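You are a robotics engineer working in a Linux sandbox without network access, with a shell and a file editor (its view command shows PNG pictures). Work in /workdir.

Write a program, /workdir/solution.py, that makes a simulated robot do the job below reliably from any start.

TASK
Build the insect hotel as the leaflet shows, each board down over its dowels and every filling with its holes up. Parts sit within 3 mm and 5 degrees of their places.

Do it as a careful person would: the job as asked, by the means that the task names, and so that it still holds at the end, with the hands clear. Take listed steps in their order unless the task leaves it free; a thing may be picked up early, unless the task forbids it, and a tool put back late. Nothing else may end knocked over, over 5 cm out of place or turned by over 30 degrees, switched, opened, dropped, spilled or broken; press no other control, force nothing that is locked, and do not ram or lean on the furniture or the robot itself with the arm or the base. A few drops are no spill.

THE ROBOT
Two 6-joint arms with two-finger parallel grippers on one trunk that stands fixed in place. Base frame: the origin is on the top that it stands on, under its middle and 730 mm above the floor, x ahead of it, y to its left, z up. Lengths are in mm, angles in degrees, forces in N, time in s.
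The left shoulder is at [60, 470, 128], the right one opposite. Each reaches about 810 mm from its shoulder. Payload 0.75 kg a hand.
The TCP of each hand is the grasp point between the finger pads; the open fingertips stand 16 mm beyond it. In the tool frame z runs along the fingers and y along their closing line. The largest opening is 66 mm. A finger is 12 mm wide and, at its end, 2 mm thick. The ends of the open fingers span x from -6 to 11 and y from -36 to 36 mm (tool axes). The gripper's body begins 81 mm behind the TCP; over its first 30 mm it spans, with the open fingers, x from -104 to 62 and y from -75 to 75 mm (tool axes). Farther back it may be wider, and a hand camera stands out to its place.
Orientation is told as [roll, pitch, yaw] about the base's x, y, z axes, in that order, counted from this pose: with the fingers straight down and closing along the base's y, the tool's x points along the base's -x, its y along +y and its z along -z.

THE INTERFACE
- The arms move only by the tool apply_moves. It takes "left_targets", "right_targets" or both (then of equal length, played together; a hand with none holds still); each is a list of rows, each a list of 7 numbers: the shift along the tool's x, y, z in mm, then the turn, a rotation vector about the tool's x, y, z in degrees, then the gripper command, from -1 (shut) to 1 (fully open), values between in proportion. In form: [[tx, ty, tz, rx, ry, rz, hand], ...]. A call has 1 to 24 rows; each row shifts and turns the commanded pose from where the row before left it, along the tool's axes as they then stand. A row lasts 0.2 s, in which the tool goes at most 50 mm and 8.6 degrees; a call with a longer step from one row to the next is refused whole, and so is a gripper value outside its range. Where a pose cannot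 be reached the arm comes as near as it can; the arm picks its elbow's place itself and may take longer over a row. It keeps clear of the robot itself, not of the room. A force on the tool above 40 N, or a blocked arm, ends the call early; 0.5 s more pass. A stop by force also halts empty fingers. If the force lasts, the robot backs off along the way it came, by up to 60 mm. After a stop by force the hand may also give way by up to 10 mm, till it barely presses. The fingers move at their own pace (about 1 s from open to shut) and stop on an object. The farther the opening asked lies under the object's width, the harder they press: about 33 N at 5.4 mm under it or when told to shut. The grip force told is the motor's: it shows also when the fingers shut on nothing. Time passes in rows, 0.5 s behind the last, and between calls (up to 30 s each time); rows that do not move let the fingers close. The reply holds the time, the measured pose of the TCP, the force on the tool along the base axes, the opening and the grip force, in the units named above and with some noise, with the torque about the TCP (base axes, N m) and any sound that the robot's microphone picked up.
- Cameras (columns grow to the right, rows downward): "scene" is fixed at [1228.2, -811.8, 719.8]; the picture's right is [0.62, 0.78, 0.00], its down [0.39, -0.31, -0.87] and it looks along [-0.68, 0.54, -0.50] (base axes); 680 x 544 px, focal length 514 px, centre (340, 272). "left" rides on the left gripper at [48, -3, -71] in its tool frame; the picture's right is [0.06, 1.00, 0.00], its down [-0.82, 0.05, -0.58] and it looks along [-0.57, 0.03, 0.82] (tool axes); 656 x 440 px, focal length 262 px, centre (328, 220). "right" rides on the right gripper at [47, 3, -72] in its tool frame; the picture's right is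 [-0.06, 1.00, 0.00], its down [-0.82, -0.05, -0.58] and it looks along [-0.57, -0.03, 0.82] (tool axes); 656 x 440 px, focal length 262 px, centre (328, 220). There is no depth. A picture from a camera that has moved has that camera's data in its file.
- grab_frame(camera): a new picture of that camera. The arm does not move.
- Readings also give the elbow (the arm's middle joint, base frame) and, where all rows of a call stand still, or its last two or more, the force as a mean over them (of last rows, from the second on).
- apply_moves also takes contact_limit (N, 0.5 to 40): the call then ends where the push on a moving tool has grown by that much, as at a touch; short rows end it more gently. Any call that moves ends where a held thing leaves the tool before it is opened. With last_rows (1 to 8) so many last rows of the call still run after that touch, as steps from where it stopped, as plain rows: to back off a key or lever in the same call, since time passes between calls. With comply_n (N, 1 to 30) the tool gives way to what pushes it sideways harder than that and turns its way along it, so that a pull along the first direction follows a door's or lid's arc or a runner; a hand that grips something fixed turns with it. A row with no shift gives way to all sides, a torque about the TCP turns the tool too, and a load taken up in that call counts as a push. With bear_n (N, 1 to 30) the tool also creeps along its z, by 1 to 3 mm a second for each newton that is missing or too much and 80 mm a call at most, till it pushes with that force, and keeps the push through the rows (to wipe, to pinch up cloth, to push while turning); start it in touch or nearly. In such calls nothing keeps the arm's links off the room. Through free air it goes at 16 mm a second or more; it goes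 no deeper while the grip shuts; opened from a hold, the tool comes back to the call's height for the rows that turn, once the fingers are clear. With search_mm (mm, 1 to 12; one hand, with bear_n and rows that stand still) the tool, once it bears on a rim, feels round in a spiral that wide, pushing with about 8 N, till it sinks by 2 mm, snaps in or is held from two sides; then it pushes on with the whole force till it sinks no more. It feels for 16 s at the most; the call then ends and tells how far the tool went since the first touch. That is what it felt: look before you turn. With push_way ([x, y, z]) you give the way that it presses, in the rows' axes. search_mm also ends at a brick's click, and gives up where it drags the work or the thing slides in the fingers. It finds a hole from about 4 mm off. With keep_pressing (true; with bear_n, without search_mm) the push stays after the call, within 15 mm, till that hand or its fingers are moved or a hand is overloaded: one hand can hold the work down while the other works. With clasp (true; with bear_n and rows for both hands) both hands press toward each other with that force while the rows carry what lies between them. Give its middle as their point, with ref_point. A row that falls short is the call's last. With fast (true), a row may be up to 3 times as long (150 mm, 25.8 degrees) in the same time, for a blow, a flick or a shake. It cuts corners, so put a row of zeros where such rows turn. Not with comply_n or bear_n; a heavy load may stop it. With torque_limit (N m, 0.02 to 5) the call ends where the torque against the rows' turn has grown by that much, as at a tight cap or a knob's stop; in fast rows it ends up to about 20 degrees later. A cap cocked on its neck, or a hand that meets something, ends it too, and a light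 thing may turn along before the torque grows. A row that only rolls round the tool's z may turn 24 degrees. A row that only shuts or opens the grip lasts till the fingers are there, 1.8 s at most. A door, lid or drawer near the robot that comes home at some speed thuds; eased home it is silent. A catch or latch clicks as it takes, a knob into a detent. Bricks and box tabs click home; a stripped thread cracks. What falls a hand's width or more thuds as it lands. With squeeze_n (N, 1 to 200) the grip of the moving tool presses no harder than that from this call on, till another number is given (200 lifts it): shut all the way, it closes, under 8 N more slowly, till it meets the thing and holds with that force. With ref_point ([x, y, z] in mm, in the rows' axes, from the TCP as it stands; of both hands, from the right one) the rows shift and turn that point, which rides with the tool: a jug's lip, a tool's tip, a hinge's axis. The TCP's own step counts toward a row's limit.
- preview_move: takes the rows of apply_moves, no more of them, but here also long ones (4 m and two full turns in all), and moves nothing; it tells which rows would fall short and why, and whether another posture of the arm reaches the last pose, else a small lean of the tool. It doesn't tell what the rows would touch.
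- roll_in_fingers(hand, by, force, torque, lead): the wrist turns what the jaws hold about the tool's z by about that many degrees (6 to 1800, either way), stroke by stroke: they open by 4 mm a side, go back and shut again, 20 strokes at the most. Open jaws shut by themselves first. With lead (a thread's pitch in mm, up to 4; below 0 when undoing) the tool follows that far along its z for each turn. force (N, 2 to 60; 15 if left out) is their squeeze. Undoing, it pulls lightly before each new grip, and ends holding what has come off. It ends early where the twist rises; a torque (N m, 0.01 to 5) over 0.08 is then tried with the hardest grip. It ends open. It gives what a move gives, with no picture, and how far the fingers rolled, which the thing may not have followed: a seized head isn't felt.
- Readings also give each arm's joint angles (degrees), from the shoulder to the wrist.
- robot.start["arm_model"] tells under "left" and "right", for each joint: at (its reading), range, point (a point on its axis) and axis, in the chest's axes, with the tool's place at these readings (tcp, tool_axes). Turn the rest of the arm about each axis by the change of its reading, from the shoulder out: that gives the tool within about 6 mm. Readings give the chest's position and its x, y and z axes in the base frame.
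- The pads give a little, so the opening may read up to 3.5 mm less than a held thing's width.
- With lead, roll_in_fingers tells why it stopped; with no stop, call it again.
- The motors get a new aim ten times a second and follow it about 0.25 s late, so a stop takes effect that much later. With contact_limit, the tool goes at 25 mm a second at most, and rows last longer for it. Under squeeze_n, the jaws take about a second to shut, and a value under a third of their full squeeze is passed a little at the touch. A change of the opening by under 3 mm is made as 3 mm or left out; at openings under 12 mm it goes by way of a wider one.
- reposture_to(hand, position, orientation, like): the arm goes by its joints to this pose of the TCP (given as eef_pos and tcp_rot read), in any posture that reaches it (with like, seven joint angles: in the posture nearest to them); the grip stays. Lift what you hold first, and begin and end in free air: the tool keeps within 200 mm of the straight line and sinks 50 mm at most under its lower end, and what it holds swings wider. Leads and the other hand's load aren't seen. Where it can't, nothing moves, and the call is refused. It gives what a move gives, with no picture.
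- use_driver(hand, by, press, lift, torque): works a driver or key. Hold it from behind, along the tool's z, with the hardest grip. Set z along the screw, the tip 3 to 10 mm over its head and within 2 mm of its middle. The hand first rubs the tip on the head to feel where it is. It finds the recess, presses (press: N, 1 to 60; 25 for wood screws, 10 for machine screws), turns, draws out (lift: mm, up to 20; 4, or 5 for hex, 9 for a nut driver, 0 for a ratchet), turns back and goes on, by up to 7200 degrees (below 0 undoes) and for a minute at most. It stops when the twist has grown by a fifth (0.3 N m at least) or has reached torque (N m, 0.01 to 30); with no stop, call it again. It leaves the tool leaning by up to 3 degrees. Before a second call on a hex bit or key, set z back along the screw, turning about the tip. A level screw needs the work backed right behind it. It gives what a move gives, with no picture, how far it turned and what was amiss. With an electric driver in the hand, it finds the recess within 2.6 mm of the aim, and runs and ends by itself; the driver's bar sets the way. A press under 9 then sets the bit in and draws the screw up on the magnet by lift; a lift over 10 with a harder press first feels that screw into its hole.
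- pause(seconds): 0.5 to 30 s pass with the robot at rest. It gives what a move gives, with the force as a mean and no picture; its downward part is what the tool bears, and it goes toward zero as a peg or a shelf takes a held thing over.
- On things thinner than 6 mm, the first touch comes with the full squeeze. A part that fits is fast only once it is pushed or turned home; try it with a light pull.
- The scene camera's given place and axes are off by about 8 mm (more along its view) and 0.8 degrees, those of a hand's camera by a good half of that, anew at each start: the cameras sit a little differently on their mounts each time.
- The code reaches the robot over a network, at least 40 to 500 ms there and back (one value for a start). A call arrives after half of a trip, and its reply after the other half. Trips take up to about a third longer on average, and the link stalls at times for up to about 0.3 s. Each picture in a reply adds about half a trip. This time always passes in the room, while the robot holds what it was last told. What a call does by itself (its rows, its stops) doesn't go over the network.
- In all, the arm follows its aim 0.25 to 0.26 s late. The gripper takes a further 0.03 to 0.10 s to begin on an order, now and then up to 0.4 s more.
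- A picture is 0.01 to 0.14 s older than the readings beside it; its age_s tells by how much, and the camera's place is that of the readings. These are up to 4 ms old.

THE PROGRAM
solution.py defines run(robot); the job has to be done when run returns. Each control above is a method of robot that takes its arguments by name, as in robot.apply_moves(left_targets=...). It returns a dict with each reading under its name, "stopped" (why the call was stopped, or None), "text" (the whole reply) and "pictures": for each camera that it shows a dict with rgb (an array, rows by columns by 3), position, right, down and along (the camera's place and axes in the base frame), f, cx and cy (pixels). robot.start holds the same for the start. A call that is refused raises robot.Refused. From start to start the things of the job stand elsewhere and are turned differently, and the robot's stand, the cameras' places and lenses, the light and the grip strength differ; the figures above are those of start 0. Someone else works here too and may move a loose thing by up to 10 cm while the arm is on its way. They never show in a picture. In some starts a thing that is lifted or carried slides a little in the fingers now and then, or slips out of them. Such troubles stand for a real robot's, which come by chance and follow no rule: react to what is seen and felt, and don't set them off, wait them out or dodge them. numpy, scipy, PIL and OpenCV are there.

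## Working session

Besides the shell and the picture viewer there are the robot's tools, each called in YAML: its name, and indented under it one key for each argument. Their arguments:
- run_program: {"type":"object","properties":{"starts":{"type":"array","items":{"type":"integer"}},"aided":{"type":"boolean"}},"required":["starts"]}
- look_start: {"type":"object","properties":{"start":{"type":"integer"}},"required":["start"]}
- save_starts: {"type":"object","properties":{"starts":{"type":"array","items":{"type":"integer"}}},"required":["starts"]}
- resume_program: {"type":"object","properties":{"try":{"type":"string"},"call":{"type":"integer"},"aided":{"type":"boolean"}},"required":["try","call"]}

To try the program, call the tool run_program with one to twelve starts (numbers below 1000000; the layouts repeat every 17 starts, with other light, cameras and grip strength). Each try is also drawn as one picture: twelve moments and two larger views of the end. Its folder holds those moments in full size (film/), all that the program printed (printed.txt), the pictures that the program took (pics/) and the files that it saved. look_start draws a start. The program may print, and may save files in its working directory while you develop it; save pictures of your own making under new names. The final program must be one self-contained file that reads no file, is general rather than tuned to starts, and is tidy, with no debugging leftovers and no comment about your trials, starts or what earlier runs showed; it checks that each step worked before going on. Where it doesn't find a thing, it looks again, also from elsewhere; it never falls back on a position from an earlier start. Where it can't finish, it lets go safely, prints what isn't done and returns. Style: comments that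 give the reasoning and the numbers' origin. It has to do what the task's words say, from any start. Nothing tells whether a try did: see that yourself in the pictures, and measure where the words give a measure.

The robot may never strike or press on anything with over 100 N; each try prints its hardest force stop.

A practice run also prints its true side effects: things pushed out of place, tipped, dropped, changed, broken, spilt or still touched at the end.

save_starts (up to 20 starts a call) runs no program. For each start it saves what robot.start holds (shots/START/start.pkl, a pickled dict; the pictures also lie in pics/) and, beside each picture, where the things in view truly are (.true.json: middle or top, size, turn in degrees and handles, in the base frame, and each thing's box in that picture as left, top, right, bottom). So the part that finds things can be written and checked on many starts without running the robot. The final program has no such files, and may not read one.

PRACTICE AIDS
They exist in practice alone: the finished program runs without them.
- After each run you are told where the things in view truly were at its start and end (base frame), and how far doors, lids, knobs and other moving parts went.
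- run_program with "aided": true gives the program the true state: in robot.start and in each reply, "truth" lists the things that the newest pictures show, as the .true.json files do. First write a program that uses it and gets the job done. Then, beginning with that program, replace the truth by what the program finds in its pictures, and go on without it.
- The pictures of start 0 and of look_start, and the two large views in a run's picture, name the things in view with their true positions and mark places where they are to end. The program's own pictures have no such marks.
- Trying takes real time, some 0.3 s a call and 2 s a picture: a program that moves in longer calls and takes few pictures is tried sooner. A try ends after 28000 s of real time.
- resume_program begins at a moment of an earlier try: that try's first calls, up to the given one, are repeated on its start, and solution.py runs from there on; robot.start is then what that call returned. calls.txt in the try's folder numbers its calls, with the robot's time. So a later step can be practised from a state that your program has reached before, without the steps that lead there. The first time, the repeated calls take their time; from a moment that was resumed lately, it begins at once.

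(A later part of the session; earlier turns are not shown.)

run_program:
  starts: [523,524,525,526,527,528,529,530,531,533,534,535]

```text
start 523: the program ran to its end; ended at 1663 s after 970 calls; force stops 0; side effects: none; picture: runs/050_start523/film.png
truly, at the start (base frame, mm): hotel back board middle [355.0, 24.0, 12.0], turned 39.0 degrees; hotel side board middle [165.0, -275.0, 37.0], turned 44.0 degrees; hotel side board middle [47.0, -155.0, 37.0], turned 44.0 degrees; hotel cross board middle [106.0, -215.0, 37.0], turned 44.0 degrees; hotel cross board middle [224.0, -335.0, 37.0], turned 44.0 degrees; hotel divider middle [271.0, -195.0, 37.0], turned 44.0 degrees; hotel divider middle [194.0, -117.0, 37.0], turned 44.0 degrees; hotel ceiling board middle [135.0, -245.0, 37.0], turned 44.0 degrees; long roof board middle [76.0, -185.0, 41.0], turned 44.0 degrees; short roof board middle [194.0, -305.0, 41.0], turned 44.0 degrees; drilled nest block middle [582.0, 27.0, 32.0], turned 104.0 degrees; drilled nest block middle [663.0, 322.0, 34.0], turned 78.0 degrees; clay nest brick middle [713.0, 192.0, 34.0], turned 124.0 degrees; clay nest brick middle [518.0, 301.0, 34.0], turned 136.0 degrees; reed bundle middle [693.0, 85.0, 13.0], turned 45.0 degrees; reed bundle middle [513.0, 168.0, 34.0], turned -43.0 degrees
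truly, at the end (base frame, mm): hotel back board middle [381.0, -76.0, 12.0], turned 36.0 degrees; hotel side board middle [464.0, -79.0, 40.0], turned -54.0 degrees; hotel side board middle [356.0, -156.0, 40.0], turned 126.0 degrees; hotel cross board middle [445.0, -166.0, 40.0], turned 35.0 degrees; hotel cross board middle [407.0, -112.0, 40.0], turned 36.0 degrees; hotel divider middle [426.0, -139.0, 40.0], turned 126.0 degrees; hotel divider middle [388.0, -85.0, 40.0], turned 126.0 degrees; hotel ceiling board middle [368.0, -58.0, 40.0], turned 36.0 degrees; long roof board middle [308.0, -46.0, 44.0], turned 81.0 degrees; short roof board middle [382.0, 2.0, 44.0], turned 171.0 degrees; drilled nest block middle [398.0, -159.0, 37.0], turned 125.0 degrees; drilled nest block middle [414.0, -65.0, 37.0], turned 36.0 degrees; clay nest brick middle [352.0, -94.0, 37.0], turned 36.0 degrees; clay nest brick middle [368.0, -114.0, 37.0], turned 36.0 degrees; reed bundle middle [456.0, -102.0, 37.0], turned -85.0 degrees; reed bundle middle [449.0, -140.0, 37.0], turned -20.0 degrees
Setback with 0 parts built in: the hotel does not show where it was
Setback with 3 parts built in: the fingers missed the cross
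Setback with 15 parts built in: the reeds needs another grip
Setback with 16 parts built in: the reeds needs another grip
The insect hotel is built.

start 524: the program ran to its end; ended at 1846 s after 968 calls; force stops 0; side effects: none; picture: runs/050_start524/film.png
truly, at the start (base frame, mm): hotel back board middle [604.0, 32.0, 12.0], turned 7.0 degrees; hotel side board middle [572.0, -298.0, 37.0], turned 95.0 degrees; hotel side board middle [405.0, -312.0, 37.0], turned 95.0 degrees; hotel cross board middle [489.0, -305.0, 37.0], turned 95.0 degrees; hotel cross board middle [656.0, -290.0, 37.0], turned 95.0 degrees; hotel divider middle [579.0, -165.0, 37.0], turned 95.0 degrees; hotel divider middle [469.0, -174.0, 37.0], turned 95.0 degrees; hotel ceiling board middle [530.0, -301.0, 37.0], turned 95.0 degrees; long roof board middle [447.0, -308.0, 41.0], turned 95.0 degrees; short roof board middle [614.0, -294.0, 41.0], turned 95.0 degrees; drilled nest block middle [676.0, 337.0, 30.0], turned 176.0 degrees; drilled nest block middle [520.0, 413.0, 34.0], turned 94.0 degrees; clay nest brick middle [649.0, 464.0, 32.0], turned 83.0 degrees; clay nest brick middle [429.0, 353.0, 34.0], turned -144.0 degrees; reed bundle middle [454.0, 451.0, 34.0], turned -64.0 degrees; reed bundle middle [675.0, 255.0, 25.0], turned 163.0 degrees
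truly, at the end (base frame, mm): hotel back board middle [432.0, 38.0, 12.0], turned 124.0 degrees; hotel side board middle [512.0, 12.0, 40.0], turned -146.0 degrees; hotel side board middle [437.0, 121.0, 40.0], turned -146.0 degrees; hotel cross board middle [524.0, 100.0, 40.0], turned 124.0 degrees; hotel cross board middle [469.0, 63.0, 40.0], turned 125.0 degrees; hotel divider middle [497.0, 82.0, 40.0], turned -145.0 degrees; hotel divider middle [442.0, 44.0, 40.0], turned -145.0 degrees; hotel ceiling board middle [414.0, 26.0, 40.0], turned 124.0 degrees; long roof board middle [400.0, -34.0, 44.0], turned 169.0 degrees; short roof board middle [355.0, 40.0, 44.0], turned 79.0 degrees; drilled nest block middle [516.0, 54.0, 37.0], turned 124.0 degrees; drilled nest block middle [422.0, 71.0, 37.0], turned 34.0 degrees; clay nest brick middle [450.0, 9.0, 37.0], turned 125.0 degrees; clay nest brick middle [471.0, 24.0, 37.0], turned 125.0 degrees; reed bundle middle [459.0, 111.0, 37.0], turned 169.0 degrees; reed bundle middle [483.0, 127.0, 37.0], turned 138.0 degrees
Setback with 0 parts built in: the right arm stopped: stopped in row 3 (right hand): the held thing left the tool; the commanded pose is now the measured one
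Setback with 5 parts built in: the right hand has come down on something
Setback with 7 parts built in: the right arm stopped: stopped in row 6 (right hand): the held thing left the tool; the commanded pose is now the measured one
Setback with 12 parts built in: the left arm stopped: stopped in row 9 (left hand): the held thing left the tool; the commanded pose is now the measured one
The insect hotel is built.

start 525: the program ran to its end; ended at 1683 s after 891 calls; force stops 0; side effects: none; picture: runs/050_start525/film.png
truly, at the start (base frame, mm): hotel back board middle [542.0, 34.0, 12.0], turned -9.0 degrees; hotel side board middle [575.0, -319.0, 37.0], turned 93.0 degrees; hotel side board middle [408.0, -329.0, 37.0], turned 93.0 degrees; hotel cross board middle [491.0, -324.0, 37.0], turned 93.0 degrees; hotel cross board middle [659.0, -314.0, 37.0], turned 93.0 degrees; hotel divider middle [586.0, -186.0, 37.0], turned 93.0 degrees; hotel divider middle [476.0, -193.0, 37.0], turned 93.0 degrees; hotel ceiling board middle [533.0, -322.0, 37.0], turned 93.0 degrees; long roof board middle [450.0, -326.0, 41.0], turned 93.0 degrees; short roof board middle [617.0, -317.0, 41.0], turned 93.0 degrees; drilled nest block middle [608.0, 259.0, 34.0], turned -3.0 degrees; drilled nest block middle [617.0, 373.0, 34.0], turned 15.0 degrees; clay nest brick middle [380.0, 296.0, 32.0], turned -40.0 degrees; clay nest brick middle [448.0, 493.0, 13.0], turned 1.0 degrees; reed bundle middle [357.0, 470.0, 13.0], turned -98.0 degrees; reed bundle middle [520.0, 237.0, 34.0], turned 89.0 degrees
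truly, at the end (base frame, mm): hotel back board middle [419.0, 70.0, 12.0], turned 48.0 degrees; hotel side board middle [412.0, -13.0, 40.0], turned 138.0 degrees; hotel side board middle [502.0, 85.0, 40.0], turned 138.0 degrees; hotel cross board middle [501.0, -4.0, 40.0], turned 47.0 degrees; hotel cross board middle [452.0, 40.0, 40.0], turned 48.0 degrees; hotel divider middle [477.0, 17.0, 40.0], turned 137.0 degrees; hotel divider middle [428.0, 62.0, 40.0], turned 138.0 degrees; hotel ceiling board middle [403.0, 84.0, 40.0], turned 48.0 degrees; long roof board middle [342.0, 84.0, 44.0], turned 93.0 degrees; short roof board middle [404.0, 146.0, 44.0], turned 3.0 degrees; drilled nest block middle [454.0, -7.0, 37.0], turned -42.0 degrees; drilled nest block middle [450.0, 87.0, 37.0], turned -42.0 degrees; clay nest brick middle [416.0, 29.0, 37.0], turned 48.0 degrees; clay nest brick middle [396.0, 46.0, 37.0], turned -132.0 degrees; reed bundle middle [498.0, 62.0, 37.0], turned -31.0 degrees; reed bundle middle [500.0, 22.0, 37.0], turned 59.0 degrees
Setback with 15 parts built in: the reeds does not show where it was
The insect hotel is built.

start 526: the program ran to its end; ended at 1506 s after 887 calls; force stops 0; side effects: none; picture: runs/050_start526/film.png
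truly, at the start (base frame, mm): hotel back board middle [461.0, -55.0, 12.0], turned 88.0 degrees; hotel side board middle [573.0, -388.0, 37.0], turned 86.0 degrees; hotel side board middle [405.0, -376.0, 37.0], turned 86.0 degrees; hotel cross board middle [489.0, -382.0, 37.0], turned 86.0 degrees; hotel cross board middle [657.0, -394.0, 37.0], turned 86.0 degrees; hotel divider middle [600.0, -257.0, 37.0], turned 86.0 degrees; hotel divider middle [490.0, -250.0, 37.0], turned 86.0 degrees; hotel ceiling board middle [531.0, -385.0, 37.0], turned 86.0 degrees; long roof board middle [447.0, -379.0, 41.0], turned 86.0 degrees; short roof board middle [615.0, -391.0, 41.0], turned 86.0 degrees; drilled nest block middle [611.0, 83.0, 32.0], turned 9.0 degrees; drilled nest block middle [546.0, 230.0, 34.0], turned -90.0 degrees; clay nest brick middle [633.0, 285.0, 34.0], turned -43.0 degrees; clay nest brick middle [499.0, 312.0, 34.0], turned 84.0 degrees; reed bundle middle [608.0, 225.0, 34.0], turned 93.0 degrees; reed bundle middle [686.0, 148.0, 13.0], turned -94.0 degrees
truly, at the end (base frame, mm): hotel back board middle [430.0, -54.0, 12.0], turned 113.0 degrees; hotel side board middle [502.0, -95.0, 40.0], turned 23.0 degrees; hotel side board middle [452.0, 27.0, 40.0], turned 23.0 degrees; hotel cross board middle [532.0, -11.0, 40.0], turned 113.0 degrees; hotel cross board middle [471.0, -37.0, 40.0], turned 113.0 degrees; hotel divider middle [502.0, -24.0, 40.0], turned 22.0 degrees; hotel divider middle [440.0, -49.0, 40.0], turned 23.0 degrees; hotel ceiling board middle [410.0, -62.0, 40.0], turned 113.0 degrees; long roof board middle [384.0, -118.0, 44.0], turned -22.0 degrees; short roof board middle [355.0, -35.0, 44.0], turned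 68.0 degrees; drilled nest block middle [427.0, -19.0, 37.0], turned 23.0 degrees; drilled nest block middle [515.0, -55.0, 37.0], turned -157.0 degrees; clay nest brick middle [464.0, -75.0, 37.0], turned -67.0 degrees; clay nest brick middle [441.0, -85.0, 37.0], turned -67.0 degrees; reed bundle middle [508.0, -1.0, 37.0], turned 79.0 degrees; reed bundle middle [471.0, 14.0, 37.0], turned -11.0 degrees
The insect hotel is built.

start 527: the program ran to its end; ended at 1652 s after 855 calls; force stops 0; side effects: none; picture: runs/050_start527/film.png
truly, at the start (base frame, mm): hotel back board middle [498.0, 23.0, 12.0], turned -178.0 degrees; hotel side board middle [574.0, -310.0, 37.0], turned 88.0 degrees; hotel side board middle [407.0, -306.0, 37.0], turned 88.0 degrees; hotel cross board middle [490.0, -308.0, 37.0], turned 88.0 degrees; hotel cross board middle [658.0, -312.0, 37.0], turned 88.0 degrees; hotel divider middle [596.0, -179.0, 37.0], turned 88.0 degrees; hotel divider middle [486.0, -176.0, 37.0], turned 88.0 degrees; hotel ceiling board middle [532.0, -309.0, 37.0], turned 88.0 degrees; long roof board middle [449.0, -307.0, 41.0], turned 88.0 degrees; short roof board middle [616.0, -311.0, 41.0], turned 88.0 degrees; drilled nest block middle [592.0, 225.0, 34.0], turned 143.0 degrees; drilled nest block middle [543.0, 420.0, 34.0], turned -45.0 degrees; clay nest brick middle [513.0, 322.0, 34.0], turned -79.0 degrees; clay nest brick middle [687.0, 423.0, 13.0], turned -86.0 degrees; reed bundle middle [399.0, 432.0, 34.0], turned 131.0 degrees; reed bundle middle [509.0, 209.0, 34.0], turned 33.0 degrees
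truly, at the end (base frame, mm): hotel back board middle [459.0, -9.0, 12.0], turned -141.0 degrees; hotel side board middle [478.0, 72.0, 40.0], turned 129.0 degrees; hotel side board middle [376.0, -11.0, 40.0], turned -51.0 degrees; hotel cross board middle [389.0, 77.0, 40.0], turned 39.0 degrees; hotel cross board middle [431.0, 26.0, 40.0], turned 39.0 degrees; hotel divider middle [452.0, 0.0, 40.0], turned -50.0 degrees; hotel divider middle [410.0, 52.0, 40.0], turned -51.0 degrees; hotel ceiling board middle [473.0, -25.0, 40.0], turned 39.0 degrees; long roof board middle [534.0, -34.0, 44.0], turned 84.0 degrees; short roof board middle [463.0, -87.0, 44.0], turned -6.0 degrees; drilled nest block middle [426.0, -21.0, 37.0], turned 129.0 degrees; drilled nest block middle [436.0, 73.0, 37.0], turned -51.0 degrees; clay nest brick middle [485.0, 11.0, 37.0], turned -141.0 degrees; clay nest brick middle [469.0, 31.0, 37.0], turned -141.0 degrees; reed bundle middle [366.0, 31.0, 37.0], turned 98.0 degrees; reed bundle middle [403.0, 27.0, 37.0], turned 5.0 degrees
Setback with 17 parts built in: the log does not show where it was
The insect hotel is built.

start 528: the program ran to its end; ended at 1745 s after 848 calls; force stops 0; side effects: none; picture: runs/050_start528/film.png
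truly, at the start (base frame, mm): hotel back board middle [515.0, -78.0, 12.0], turned 85.0 degrees; hotel side board middle [573.0, -426.0, 37.0], turned 88.0 degrees; hotel side board middle [405.0, -420.0, 37.0], turned 88.0 degrees; hotel cross board middle [489.0, -423.0, 37.0], turned 88.0 degrees; hotel cross board middle [657.0, -429.0, 37.0], turned 88.0 degrees; hotel divider middle [596.0, -294.0, 37.0], turned 88.0 degrees; hotel divider middle [486.0, -290.0, 37.0], turned 88.0 degrees; hotel ceiling board middle [531.0, -424.0, 37.0], turned 88.0 degrees; long roof board middle [447.0, -421.0, 41.0], turned 88.0 degrees; short roof board middle [615.0, -427.0, 41.0], turned 88.0 degrees; drilled nest block middle [538.0, 75.0, 31.0], turned 101.0 degrees; drilled nest block middle [542.0, 331.0, 34.0], turned 97.0 degrees; clay nest brick middle [646.0, 347.0, 34.0], turned -156.0 degrees; clay nest brick middle [623.0, 264.0, 34.0], turned 150.0 degrees; reed bundle middle [352.0, 261.0, 13.0], turned -83.0 degrees; reed bundle middle [546.0, 160.0, 34.0], turned -97.0 degrees
truly, at the end (base frame, mm): hotel back board middle [407.0, -82.0, 12.0], turned 108.0 degrees; hotel side board middle [476.0, -129.0, 40.0], turned 18.0 degrees; hotel side board middle [435.0, -3.0, 40.0], turned 18.0 degrees; hotel cross board middle [513.0, -47.0, 40.0], turned 108.0 degrees; hotel cross board middle [450.0, -67.0, 40.0], turned 108.0 degrees; hotel divider middle [481.0, -57.0, 40.0], turned 18.0 degrees; hotel divider middle [419.0, -78.0, 40.0], turned 18.0 degrees; hotel ceiling board middle [387.0, -89.0, 40.0], turned 108.0 degrees; long roof board middle [357.0, -142.0, 44.0], turned -27.0 degrees; short roof board middle [333.0, -58.0, 44.0],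 turned 63.0 degrees; drilled nest block middle [492.0, -88.0, 37.0], turned 108.0 degrees; drilled nest block middle [408.0, -46.0, 37.0], turned 18.0 degrees; clay nest brick middle [441.0, -106.0, 37.0], turned 108.0 degrees; clay nest brick middle [623.0, 264.0, 34.0], turned 150.0 degrees; reed bundle middle [352.0, 261.0, 13.0], turned -83.0 degrees; reed bundle middle [598.0, 237.0, 34.0], turned -84.0 degrees
Setback with 12 parts built in: a finger came down on something at the brick
Setback with 12 parts built in: a finger came down on something at the brick
Setback with 12 parts built in: a finger came down on something at the brick
Setback with 12 parts built in: a finger came down on something at the brick
Setback with 12 parts built in: a finger came down on something at the brick
Setback with 12 parts built in: a finger came down on something at the brick
Setback with 12 parts built in: a finger came down on something at the brick
Setback with 12 parts built in: a finger came down on something at the brick
Setback with 12 parts built in: a finger came down on something at the brick
Setback with 12 parts built in: a finger came down on something at the brick
Setback with 12 parts built in: a finger came down on something at the brick
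Setback with 12 parts built in: a finger came down on something at the brick
Setback with 12 parts built in: a finger came down on something at the brick
Setback with 12 parts built in: a finger came down on something at the brick
Setback with 12 parts built in: a finger came down on something at the brick
Setback with 12 parts built in: a finger came down on something at the brick
Setback with 12 parts built in: a finger came down on something at the brick
Setback with 12 parts built in: a finger came down on something at the brick
Setback with 12 parts built in: a finger came down on something at the brick
Setback with 12 parts built in: a finger came down on something at the brick
Setback with 12 parts built in: a finger came down on something at the brick
Setback with 12 parts built in: a finger came down on something at the brick
Setback with 12 parts built in: a finger came down on something at the brick
Setback with 12 parts built in: a finger came down on something at the brick
Not done: a finger came down on something at the brick; not built in: brick, reeds, reeds, reeds, reeds, log

start 529: the simulator could not run this start; take another

start 530: the program ran to its end; ended at 2457 s after 1261 calls; force stops 0; side effects: none; picture: runs/050_start530/film.png
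truly, at the start (base frame, mm): hotel back board middle [509.0, -101.0, 12.0], turned 96.0 degrees; hotel side board middle [574.0, -427.0, 37.0], turned 88.0 degrees; hotel side board middle [406.0, -421.0, 37.0], turned 88.0 degrees; hotel cross board middle [490.0, -424.0, 37.0], turned 88.0 degrees; hotel cross board middle [658.0, -429.0, 37.0], turned 88.0 degrees; hotel divider middle [596.0, -295.0, 37.0], turned 88.0 degrees; hotel divider middle [486.0, -292.0, 37.0], turned 88.0 degrees; hotel ceiling board middle [532.0, -425.0, 37.0], turned 88.0 degrees; long roof board middle [448.0, -423.0, 41.0], turned 88.0 degrees; short roof board middle [616.0, -428.0, 41.0], turned 88.0 degrees; drilled nest block middle [621.0, 166.0, 34.0], turned 113.0 degrees; drilled nest block middle [470.0, 309.0, 34.0], turned 149.0 degrees; clay nest brick middle [619.0, 324.0, 34.0], turned 30.0 degrees; clay nest brick middle [397.0, 231.0, 34.0], turned 98.0 degrees; reed bundle middle [686.0, 246.0, 13.0], turned 87.0 degrees; reed bundle middle [554.0, 76.0, 25.0], turned 149.0 degrees
truly, at the end (base frame, mm): hotel back board middle [426.0, -59.0, 12.0], turned 108.0 degrees; hotel side board middle [495.0, -106.0, 40.0], turned 18.0 degrees; hotel side board middle [454.0, 19.0, 40.0], turned 18.0 degrees; hotel cross board middle [531.0, -24.0, 40.0], turned 108.0 degrees; hotel cross board middle [469.0, -46.0, 40.0], turned 108.0 degrees; hotel divider middle [437.0, -56.0, 40.0], turned 18.0 degrees; hotel divider middle [500.0, -35.0, 40.0], turned 17.0 degrees; hotel ceiling board middle [406.0, -66.0, 40.0], turned 108.0 degrees; long roof board middle [375.0, -120.0, 44.0], turned -27.0 degrees; short roof board middle [352.0, -36.0, 44.0], turned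 63.0 degrees; drilled nest block middle [511.0, -67.0, 37.0], turned 108.0 degrees; drilled nest block middle [426.0, -25.0, 37.0], turned 108.0 degrees; clay nest brick middle [459.0, -83.0, 37.0], turned -72.0 degrees; clay nest brick middle [434.0, -92.0, 37.0], turned 109.0 degrees; reed bundle middle [474.0, 4.0, 37.0], turned -148.0 degrees; reed bundle middle [508.0, -13.0, 37.0], turned 163.0 degrees
Setback with 15 parts built in: the left arm does not reach
Setback with 15 parts built in: the left arm does not reach
Setback with 17 parts built in: the left arm stopped: stopped in row 11 (left hand): the held thing left the tool; the commanded pose is now the measured one
The insect hotel is built.

start 531: the program ran to its end; ended at 1880 s after 1165 calls; force stops 0; side effects: none; picture: runs/050_start531/film.png
truly, at the start (base frame, mm): hotel back board middle [403.0, -2.0, 12.0], turned -29.0 degrees; hotel side board middle [179.0, -266.0, 37.0], turned 43.0 degrees; hotel side board middle [65.0, -144.0, 37.0], turned 43.0 degrees; hotel cross board middle [122.0, -205.0, 37.0], turned 43.0 degrees; hotel cross board middle [237.0, -327.0, 37.0], turned 43.0 degrees; hotel divider middle [288.0, -189.0, 37.0], turned 43.0 degrees; hotel divider middle [213.0, -109.0, 37.0], turned 43.0 degrees; hotel ceiling board middle [151.0, -235.0, 37.0], turned 43.0 degrees; long roof board middle [93.0, -174.0, 41.0], turned 43.0 degrees; short roof board middle [208.0, -297.0, 41.0], turned 43.0 degrees; drilled nest block middle [657.0, 74.0, 34.0], turned -133.0 degrees; drilled nest block middle [674.0, 321.0, 34.0], turned -83.0 degrees; clay nest brick middle [715.0, 226.0, 34.0], turned -70.0 degrees; clay nest brick middle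 [574.0, 317.0, 34.0], turned -96.0 degrees; reed bundle middle [704.0, 140.0, 34.0], turned -177.0 degrees; reed bundle middle [541.0, 163.0, 34.0], turned -175.0 degrees
truly, at the end (base frame, mm): hotel back board middle [383.0, -30.0, 12.0], turned -125.0 degrees; hotel side board middle [303.0, -54.0, 40.0], turned 145.0 degrees; hotel side board middle [379.0, 54.0, 40.0], turned -35.0 degrees; hotel cross board middle [292.0, 34.0, 40.0], turned 55.0 degrees; hotel cross board middle [346.0, -4.0, 40.0], turned 55.0 degrees; hotel divider middle [319.0, 15.0, 40.0], turned 145.0 degrees; hotel divider middle [373.0, -23.0, 40.0], turned 145.0 degrees; hotel ceiling board middle [400.0, -42.0, 40.0], turned 55.0 degrees; long roof board middle [461.0, -35.0, 44.0], turned 100.0 degrees; short roof board middle [407.0, -103.0, 44.0], turned 10.0 degrees; drilled nest block middle [338.0, 43.0, 37.0], turned 55.0 degrees; drilled nest block middle [354.0, -50.0, 37.0], turned -125.0 degrees; clay nest brick middle [381.0, 12.0, 37.0], turned -125.0 degrees; clay nest brick middle [403.0, -3.0, 37.0], turned -125.0 degrees; reed bundle middle [296.0, 7.0, 37.0], turned 119.0 degrees; reed bundle middle [319.0, -8.0, 37.0], turned 156.0 degrees
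Setback with 10 parts built in: the block does not go in
Setback with 11 parts built in: the brick does not show where it was
Setback with 12 parts built in: the brick has slid too far in the fingers
The insect hotel is built.

start 533: the program ran to its end; ended at 5318 s after 2350 calls; force stops 10, the hardest at 46 N; side effects: none; picture: runs/050_start533/film.png
truly, at the start (base frame, mm): hotel back board middle [537.0, -46.0, 12.0], turned 93.0 degrees; hotel side board middle [612.0, -358.0, 37.0], turned 89.0 degrees; hotel side board middle [444.0, -354.0, 37.0], turned 89.0 degrees; hotel cross board middle [528.0, -356.0, 37.0], turned 89.0 degrees; hotel cross board middle [696.0, -360.0, 37.0], turned 89.0 degrees; hotel divider middle [633.0, -226.0, 37.0], turned 89.0 degrees; hotel divider middle [523.0, -224.0, 37.0], turned 89.0 degrees; hotel ceiling board middle [570.0, -357.0, 37.0], turned 89.0 degrees; long roof board middle [486.0, -355.0, 41.0], turned 89.0 degrees; short roof board middle [654.0, -359.0, 41.0], turned 89.0 degrees; drilled nest block middle [705.0, 124.0, 30.0], turned 108.0 degrees; drilled nest block middle [624.0, 388.0, 34.0], turned 143.0 degrees; clay nest brick middle [495.0, 387.0, 34.0], turned -155.0 degrees; clay nest brick middle [490.0, 262.0, 34.0], turned 126.0 degrees; reed bundle middle [408.0, 360.0, 13.0], turned -94.0 degrees; reed bundle middle [563.0, 105.0, 25.0], turned -142.0 degrees
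truly, at the end (base frame, mm): hotel back board middle [467.0, 28.0, 12.0], turned 45.0 degrees; hotel side board middle [456.0, -55.0, 40.0], turned -45.0 degrees; hotel side board middle [550.0, 38.0, 40.0], turned 135.0 degrees; hotel cross board middle [546.0, -51.0, 40.0], turned 44.0 degrees; hotel cross board middle [499.0, -4.0, 40.0], turned 45.0 degrees; hotel divider middle [476.0, 19.0, 40.0], turned 135.0 degrees; hotel divider middle [522.0, -29.0, 40.0], turned 135.0 degrees; hotel ceiling board middle [452.0, 43.0, 40.0], turned 45.0 degrees; long roof board middle [391.0, 46.0, 44.0], turned 90.0 degrees; short roof board middle [456.0, 104.0, 44.0], turned 0.0 degrees; drilled nest block middle [498.0, 43.0, 37.0], turned 45.0 degrees; drilled nest block middle [498.0, -52.0, 37.0], turned 135.0 degrees; clay nest brick middle [443.0, 6.0, 37.0], turned -135.0 degrees; clay nest brick middle [460.0, -13.0, 37.0], turned 45.0 degrees; reed bundle middle [599.0, -405.0, 34.0], turned 177.0 degrees; reed bundle middle [545.0, -24.0, 37.0], turned -37.0 degrees
he stop); the commanded pose is now the measured one
Setback with 14 parts built in: the left arm stopped: stopped in row 6 (left hand): the force on the tool passed its limit at 42 N (the readings are from after the stop); the commanded pose is now the measured one
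Setback with 14 parts built in: the reeds is not in its place
Setback with 14 parts built in: the reeds is not in its place
Setback with 14 parts built in: the left arm stopped: stopped in row 6 (left hand): the force on the tool passed its limit at 40 N (the readings are from after the stop); the commanded pose is now the measured one
Setback with 14 parts built in: the left hand has come down on something
Setback with 14 parts built in: the left arm stopped: stopped in row 5 (left hand): the force on the tool passed its limit at 44 N (the readings are from after the stop); the commanded pose is now the measured one
Setback with 14 parts built in: the left arm stopped: stopped in row 6 (left hand): the force on the tool passed its limit at 42 N (the readings are from after the stop); the commanded pose is now the measured one
Setback with 14 parts built in: the left arm stopped: stopped in row 4 (left hand): the force on the tool passed its limit at 46 N (the readings are from after the stop); the commanded pose is now the measured one
Setback with 14 parts built in: the reeds is not in its place
Setback with 14 parts built in: the left arm stopped: stopped in row 6 (left hand): the force on the tool passed its limit at 42 N (the readings are from after the stop); the commanded pose is now the measured one
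Setback with 14 parts built in: the reeds does not sit
Setback with 14 parts built in: the left arm stopped: stopped in row 5 (left hand): the force on the tool passed its limit at 40 N (the readings are from after the stop); the commanded pose is now the measured one
Setback with 14 parts built in: the left arm stopped: stopped in row 5 (left hand): the force on the tool passed its limit at 42 N (the readings are from after the stop); the commanded pose is now the measured one
Setback with 14 parts built in: the left arm stopped: stopped in row 4 (left hand): the force on the tool passed its limit at 46 N (the readings are from after the stop); the commanded pose is now the measured one
Setback with 14 parts built in: the reeds is not in its place
Setback with 14 parts built in: the reeds is not in its place
Not done: the step does not come to an end; not built in: reeds, reeds, reeds, log

start 534: the program ran to its end; ended at 1556 s after 943 calls; force stops 0; side effects: none; picture: runs/050_start534/film.png
truly, at the start (base frame, mm): hotel back board middle [333.0, 17.0, 12.0], turned 38.0 degrees; hotel side board middle [188.0, -271.0, 37.0], turned 47.0 degrees; hotel side board middle [65.0, -156.0, 37.0], turned 47.0 degrees; hotel cross board middle [126.0, -214.0, 37.0], turned 47.0 degrees; hotel cross board middle [249.0, -328.0, 37.0], turned 47.0 degrees; hotel divider middle [291.0, -187.0, 37.0], turned 47.0 degrees; hotel divider middle [211.0, -112.0, 37.0], turned 47.0 degrees; hotel ceiling board middle [157.0, -242.0, 37.0], turned 47.0 degrees; long roof board middle [96.0, -185.0, 41.0], turned 47.0 degrees; short roof board middle [218.0, -300.0, 41.0], turned 47.0 degrees; drilled nest block middle [579.0, 16.0, 30.0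], turned -137.0 degrees; drilled nest block middle [640.0, 292.0, 34.0], turned 114.0 degrees; clay nest brick middle [481.0, 320.0, 25.0], turned -137.0 degrees; clay nest brick middle [564.0, 254.0, 34.0], turned -135.0 degrees; reed bundle middle [660.0, 153.0, 34.0], turned 48.0 degrees; reed bundle middle [515.0, 184.0, 34.0], turned 133.0 degrees
truly, at the end (base frame, mm): hotel back board middle [338.0, -4.0, 12.0], turned 79.0 degrees; hotel side board middle [400.0, 52.0, 40.0], turned 169.0 degrees; hotel side board middle [376.0, -78.0, 40.0], turned 169.0 degrees; hotel cross board middle [447.0, -24.0, 40.0], turned 79.0 degrees; hotel cross board middle [382.0, -12.0, 40.0], turned 80.0 degrees; hotel divider middle [415.0, -18.0, 40.0], turned -12.0 degrees; hotel divider middle [349.0, -6.0, 40.0], turned -10.0 degrees; hotel ceiling board middle [317.0, 0.0, 40.0], turned 79.0 degrees; long roof board middle [264.0, -33.0, 44.0], turned 124.0 degrees; short roof board middle [285.0, 53.0, 44.0], turned 34.0 degrees; drilled nest block middle [355.0, 27.0, 37.0], turned 169.0 degrees; drilled nest block middle [408.0, -51.0, 37.0], turned -11.0 degrees; clay nest brick middle [330.0, -36.0, 37.0], turned -101.0 degrees; clay nest brick middle [356.0, -40.0, 37.0], turned -100.0 degrees; reed bundle middle [405.0, 4.0, 37.0], turned 41.0 degrees; reed bundle middle [436.0, 24.0, 37.0], turned 125.0 degrees
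Setback with 10 parts built in: a finger came down on something at the block
Setback with 15 parts built in: the reeds has slid too far in the fingers
The insect hotel is built.

start 535: the program ran to its end; ended at 1683 s after 990 calls; force stops 0; side effects: none; picture: runs/050_start535/film.png
truly, at the start (base frame, mm): hotel back board middle [377.0, -12.0, 12.0], turned 27.0 degrees; hotel side board middle [179.0, -278.0, 37.0], turned 44.0 degrees; hotel side board middle [63.0, -156.0, 37.0], turned 44.0 degrees; hotel cross board middle [121.0, -217.0, 37.0], turned 44.0 degrees; hotel cross board middle [237.0, -339.0, 37.0], turned 44.0 degrees; hotel divider middle [287.0, -200.0, 37.0], turned 44.0 degrees; hotel divider middle [211.0, -120.0, 37.0], turned 44.0 degrees; hotel ceiling board middle [150.0, -248.0, 37.0], turned 44.0 degrees; long roof board middle [92.0, -187.0, 41.0], turned 44.0 degrees; short roof board middle [208.0, -309.0, 41.0], turned 44.0 degrees; drilled nest block middle [575.0, 59.0, 34.0], turned 56.0 degrees; drilled nest block middle [652.0, 284.0, 34.0], turned 51.0 degrees; clay nest brick middle [743.0, 243.0, 34.0], turned -109.0 degrees; clay nest brick middle [528.0, 279.0, 34.0], turned 47.0 degrees; reed bundle middle [626.0, 157.0, 34.0], turned 134.0 degrees; reed bundle middle [476.0, 97.0, 13.0], turned 130.0 degrees
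truly, at the end (base frame, mm): hotel back board middle [364.0, -31.0, 12.0], turned 78.0 degrees; hotel side board middle [427.0, 23.0, 40.0], turned 168.0 degrees; hotel side board middle [400.0, -107.0, 40.0], turned 168.0 degrees; hotel cross board middle [473.0, -54.0, 40.0], turned 78.0 degrees; hotel cross board middle [408.0, -40.0, 40.0], turned 78.0 degrees; hotel divider middle [440.0, -47.0, 40.0], turned -13.0 degrees; hotel divider middle [375.0, -34.0, 40.0], turned -12.0 degrees; hotel ceiling board middle [343.0, -27.0, 40.0], turned 78.0 degrees; long roof board middle [290.0, -59.0, 44.0], turned 123.0 degrees; short roof board middle [312.0, 26.0, 44.0], turned 33.0 degrees; drilled nest block middle [381.0, -1.0, 37.0], turned 78.0 degrees; drilled nest block middle [433.0, -80.0, 37.0], turned 78.0 degrees; clay nest brick middle [356.0, -64.0, 37.0], turned -102.0 degrees; clay nest brick middle [382.0, -68.0, 37.0], turned -102.0 degrees; reed bundle middle [458.0, -32.0, 37.0], turned 111.0 degrees; reed bundle middle [438.0, 1.0, 37.0], turned -18.0 degrees
Setback with 17 parts built in: the log does not show where it was
The insect hotel is built.
```

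```bash
cd /workdir; cat runs/050_start533/printed.txt | cut -c1-130 | head -30; ls runs/050_start533/pics | wc -l; ls runs/050_start528/pics | tail -70 | grep png | tr '\n' ' '; tail -120 runs/050_start528/calls.txt | head -50 | cut -c1-200; sed -n '/    def take/,/    def let_go/p' src/60_job.py
```

```text
Setback with 14 parts built in: the reeds is not in its place
Setback with 14 parts built in: the left arm stopped: stopped in row 6 (left hand): the force on the tool passed its limit at 43 N
Setback with 14 parts built in: the left arm stopped: stopped in row 6 (left hand): the force on the tool passed its limit at 42 N
Setback with 14 parts built in: the reeds is not in its place
Setback with 14 parts built in: the reeds is not in its place
Setback with 14 parts built in: the left arm stopped: stopped in row 6 (left hand): the force on the tool passed its limit at 40 N
Setback with 14 parts built in: the left hand has come down on something
Setback with 14 parts built in: the left arm stopped: stopped in row 5 (left hand): the force on the tool passed its limit at 44 N
Setback with 14 parts built in: the left arm stopped: stopped in row 6 (left hand): the force on the tool passed its limit at 42 N
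Setback with 14 parts built in: the left arm stopped: stopped in row 4 (left hand): the force on the tool passed its limit at 46 N
Setback with 14 parts built in: the reeds is not in its place
Setback with 14 parts built in: the left arm stopped: stopped in row 6 (left hand): the force on the tool passed its limit at 42 N
Setback with 14 parts built in: the reeds does not sit
Setback with 14 parts built in: the left arm stopped: stopped in row 5 (left hand): the force on the tool passed its limit at 40 N
Setback with 14 parts built in: the left arm stopped: stopped in row 5 (left hand): the force on the tool passed its limit at 42 N
Setback with 14 parts built in: the left arm stopped: stopped in row 4 (left hand): the force on the tool passed its limit at 46 N
Setback with 14 parts built in: the reeds is not in its place
Setback with 14 parts built in: the reeds is not in its place
Not done: the step does not come to an end; not built in: reeds, reeds, reeds, log
1258
783_left.png 785_left.png 792_left.png 794_left.png 796_left.png 802_left.png 804_left.png 807_left.png 814_left.png 816_left.png 818_left.png 825_left.png 827_left.png 829_left.png 836_left.png 838_left.png 840_left.png 848_left.png 850_left.png 852_left.png 858_left.png 860_left.png 862_left.png 868_left.png 870_left.png 872_left.png 879_left.png 881_left.png 883_left.png 890_left.png 892_left.png 894_left.png 900_left.png 902_left.png 904_left.png 729 1461.2 s apply_moves
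730 1463.0 s apply_moves
731 1465.8 s apply_moves
732 1469.2 s apply_moves
733 1469.5 s grab_frame
734 1476.9 s apply_moves
735 1477.2 s grab_frame
736 1479.2 s apply_moves
737 1479.5 s grab_frame
738 1481.9 s apply_moves
739 1484.1 s apply_moves
740 1486.0 s apply_moves
741 1488.8 s apply_moves
742 1492.2 s apply_moves
743 1492.5 s grab_frame
744 1500.1 s apply_moves
745 1500.4 s grab_frame
746 1502.4 s apply_moves
747 1502.7 s grab_frame
748 1505.1 s apply_moves
749 1507.3 s apply_moves
750 1509.5 s apply_moves
751 1511.3 s apply_moves
752 1514.1 s apply_moves
753 1517.6 s apply_moves
754 1517.8 s grab_frame
755 1527.0 s apply_moves
756 1527.3 s grab_frame
757 1529.3 s apply_moves
758 1529.7 s grab_frame
759 1532.0 s apply_moves
760 1534.2 s apply_moves
761 1536.4 s apply_moves
762 1538.2 s apply_moves
763 1541.0 s apply_moves
764 1544.4 s apply_moves
765 1544.7 s grab_frame
766 1551.8 s apply_moves
767 1552.1 s grab_frame
768 1554.1 s apply_moves
769 1554.4 s grab_frame
770 1556.8 s apply_moves
771 1559.0 s apply_moves
772 1561.2 s apply_moves
773 1563.0 s apply_moves
774 1565.8 s apply_moves
775 1569.2 s apply_moves
776 1569.5 s grab_frame
777 1577.0 s apply_moves
778 1577.2 s grab_frame
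    def take(self, arm, part, g, k):
        grips = GRIPS[part.kind]
        self.seize(arm, part, grips.T[g], grips.width[g], SKEWED[k])
        # The fingers centre and square the part; only the misses in their own plane remain.
        miss = offset(part.T @ grips.T[g] @ SKEWED[k], arm.T) * [1, 0, 1, 0, 1, 0]
        self.loose.remove(part)
        arm.held = Thing(IN_HAND[part.kind], inv(nudged(grips.T[g], miss)), part.kind)
        arm.rise(90)

    def watch(self, arm, spread):
        """Measures how the held part lies in the fingers; gives the picture, the part as it shows, and how well."""
        view, held = arm.look(), arm.held
        # It can slide and swing between the pads, but hardly move across them.
        normal, fits = abs(held.T[1, :3]), []
        for swing in (0, 10, -10, 20, -20, 32, -32):
            part = Thing(held.shape, arm.T @ twisted(held.T, np.r_[0, 0, 0, swing * Y], TIP - 7 * Z), held.kind)
            fit = refit(part, [view], self.scene(), spread * np.r_[3 - 2 * normal, 1 + 3 * normal], 3 / spread, 0.4)
            fits.append((fit.worth - 4 * bool(swing), fit))
            if fits[0][1].share > (0.8 if spread == 1 else 0.6):
                break
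        fit = max(fits, key=lambda f: f[0])[1]
        part.T, held.T = fit.T, inv(arm.T) @ fit.T
        return view, part, fit.share > 0.4 or fit.count < 25

    def let_go(self, arm):
```

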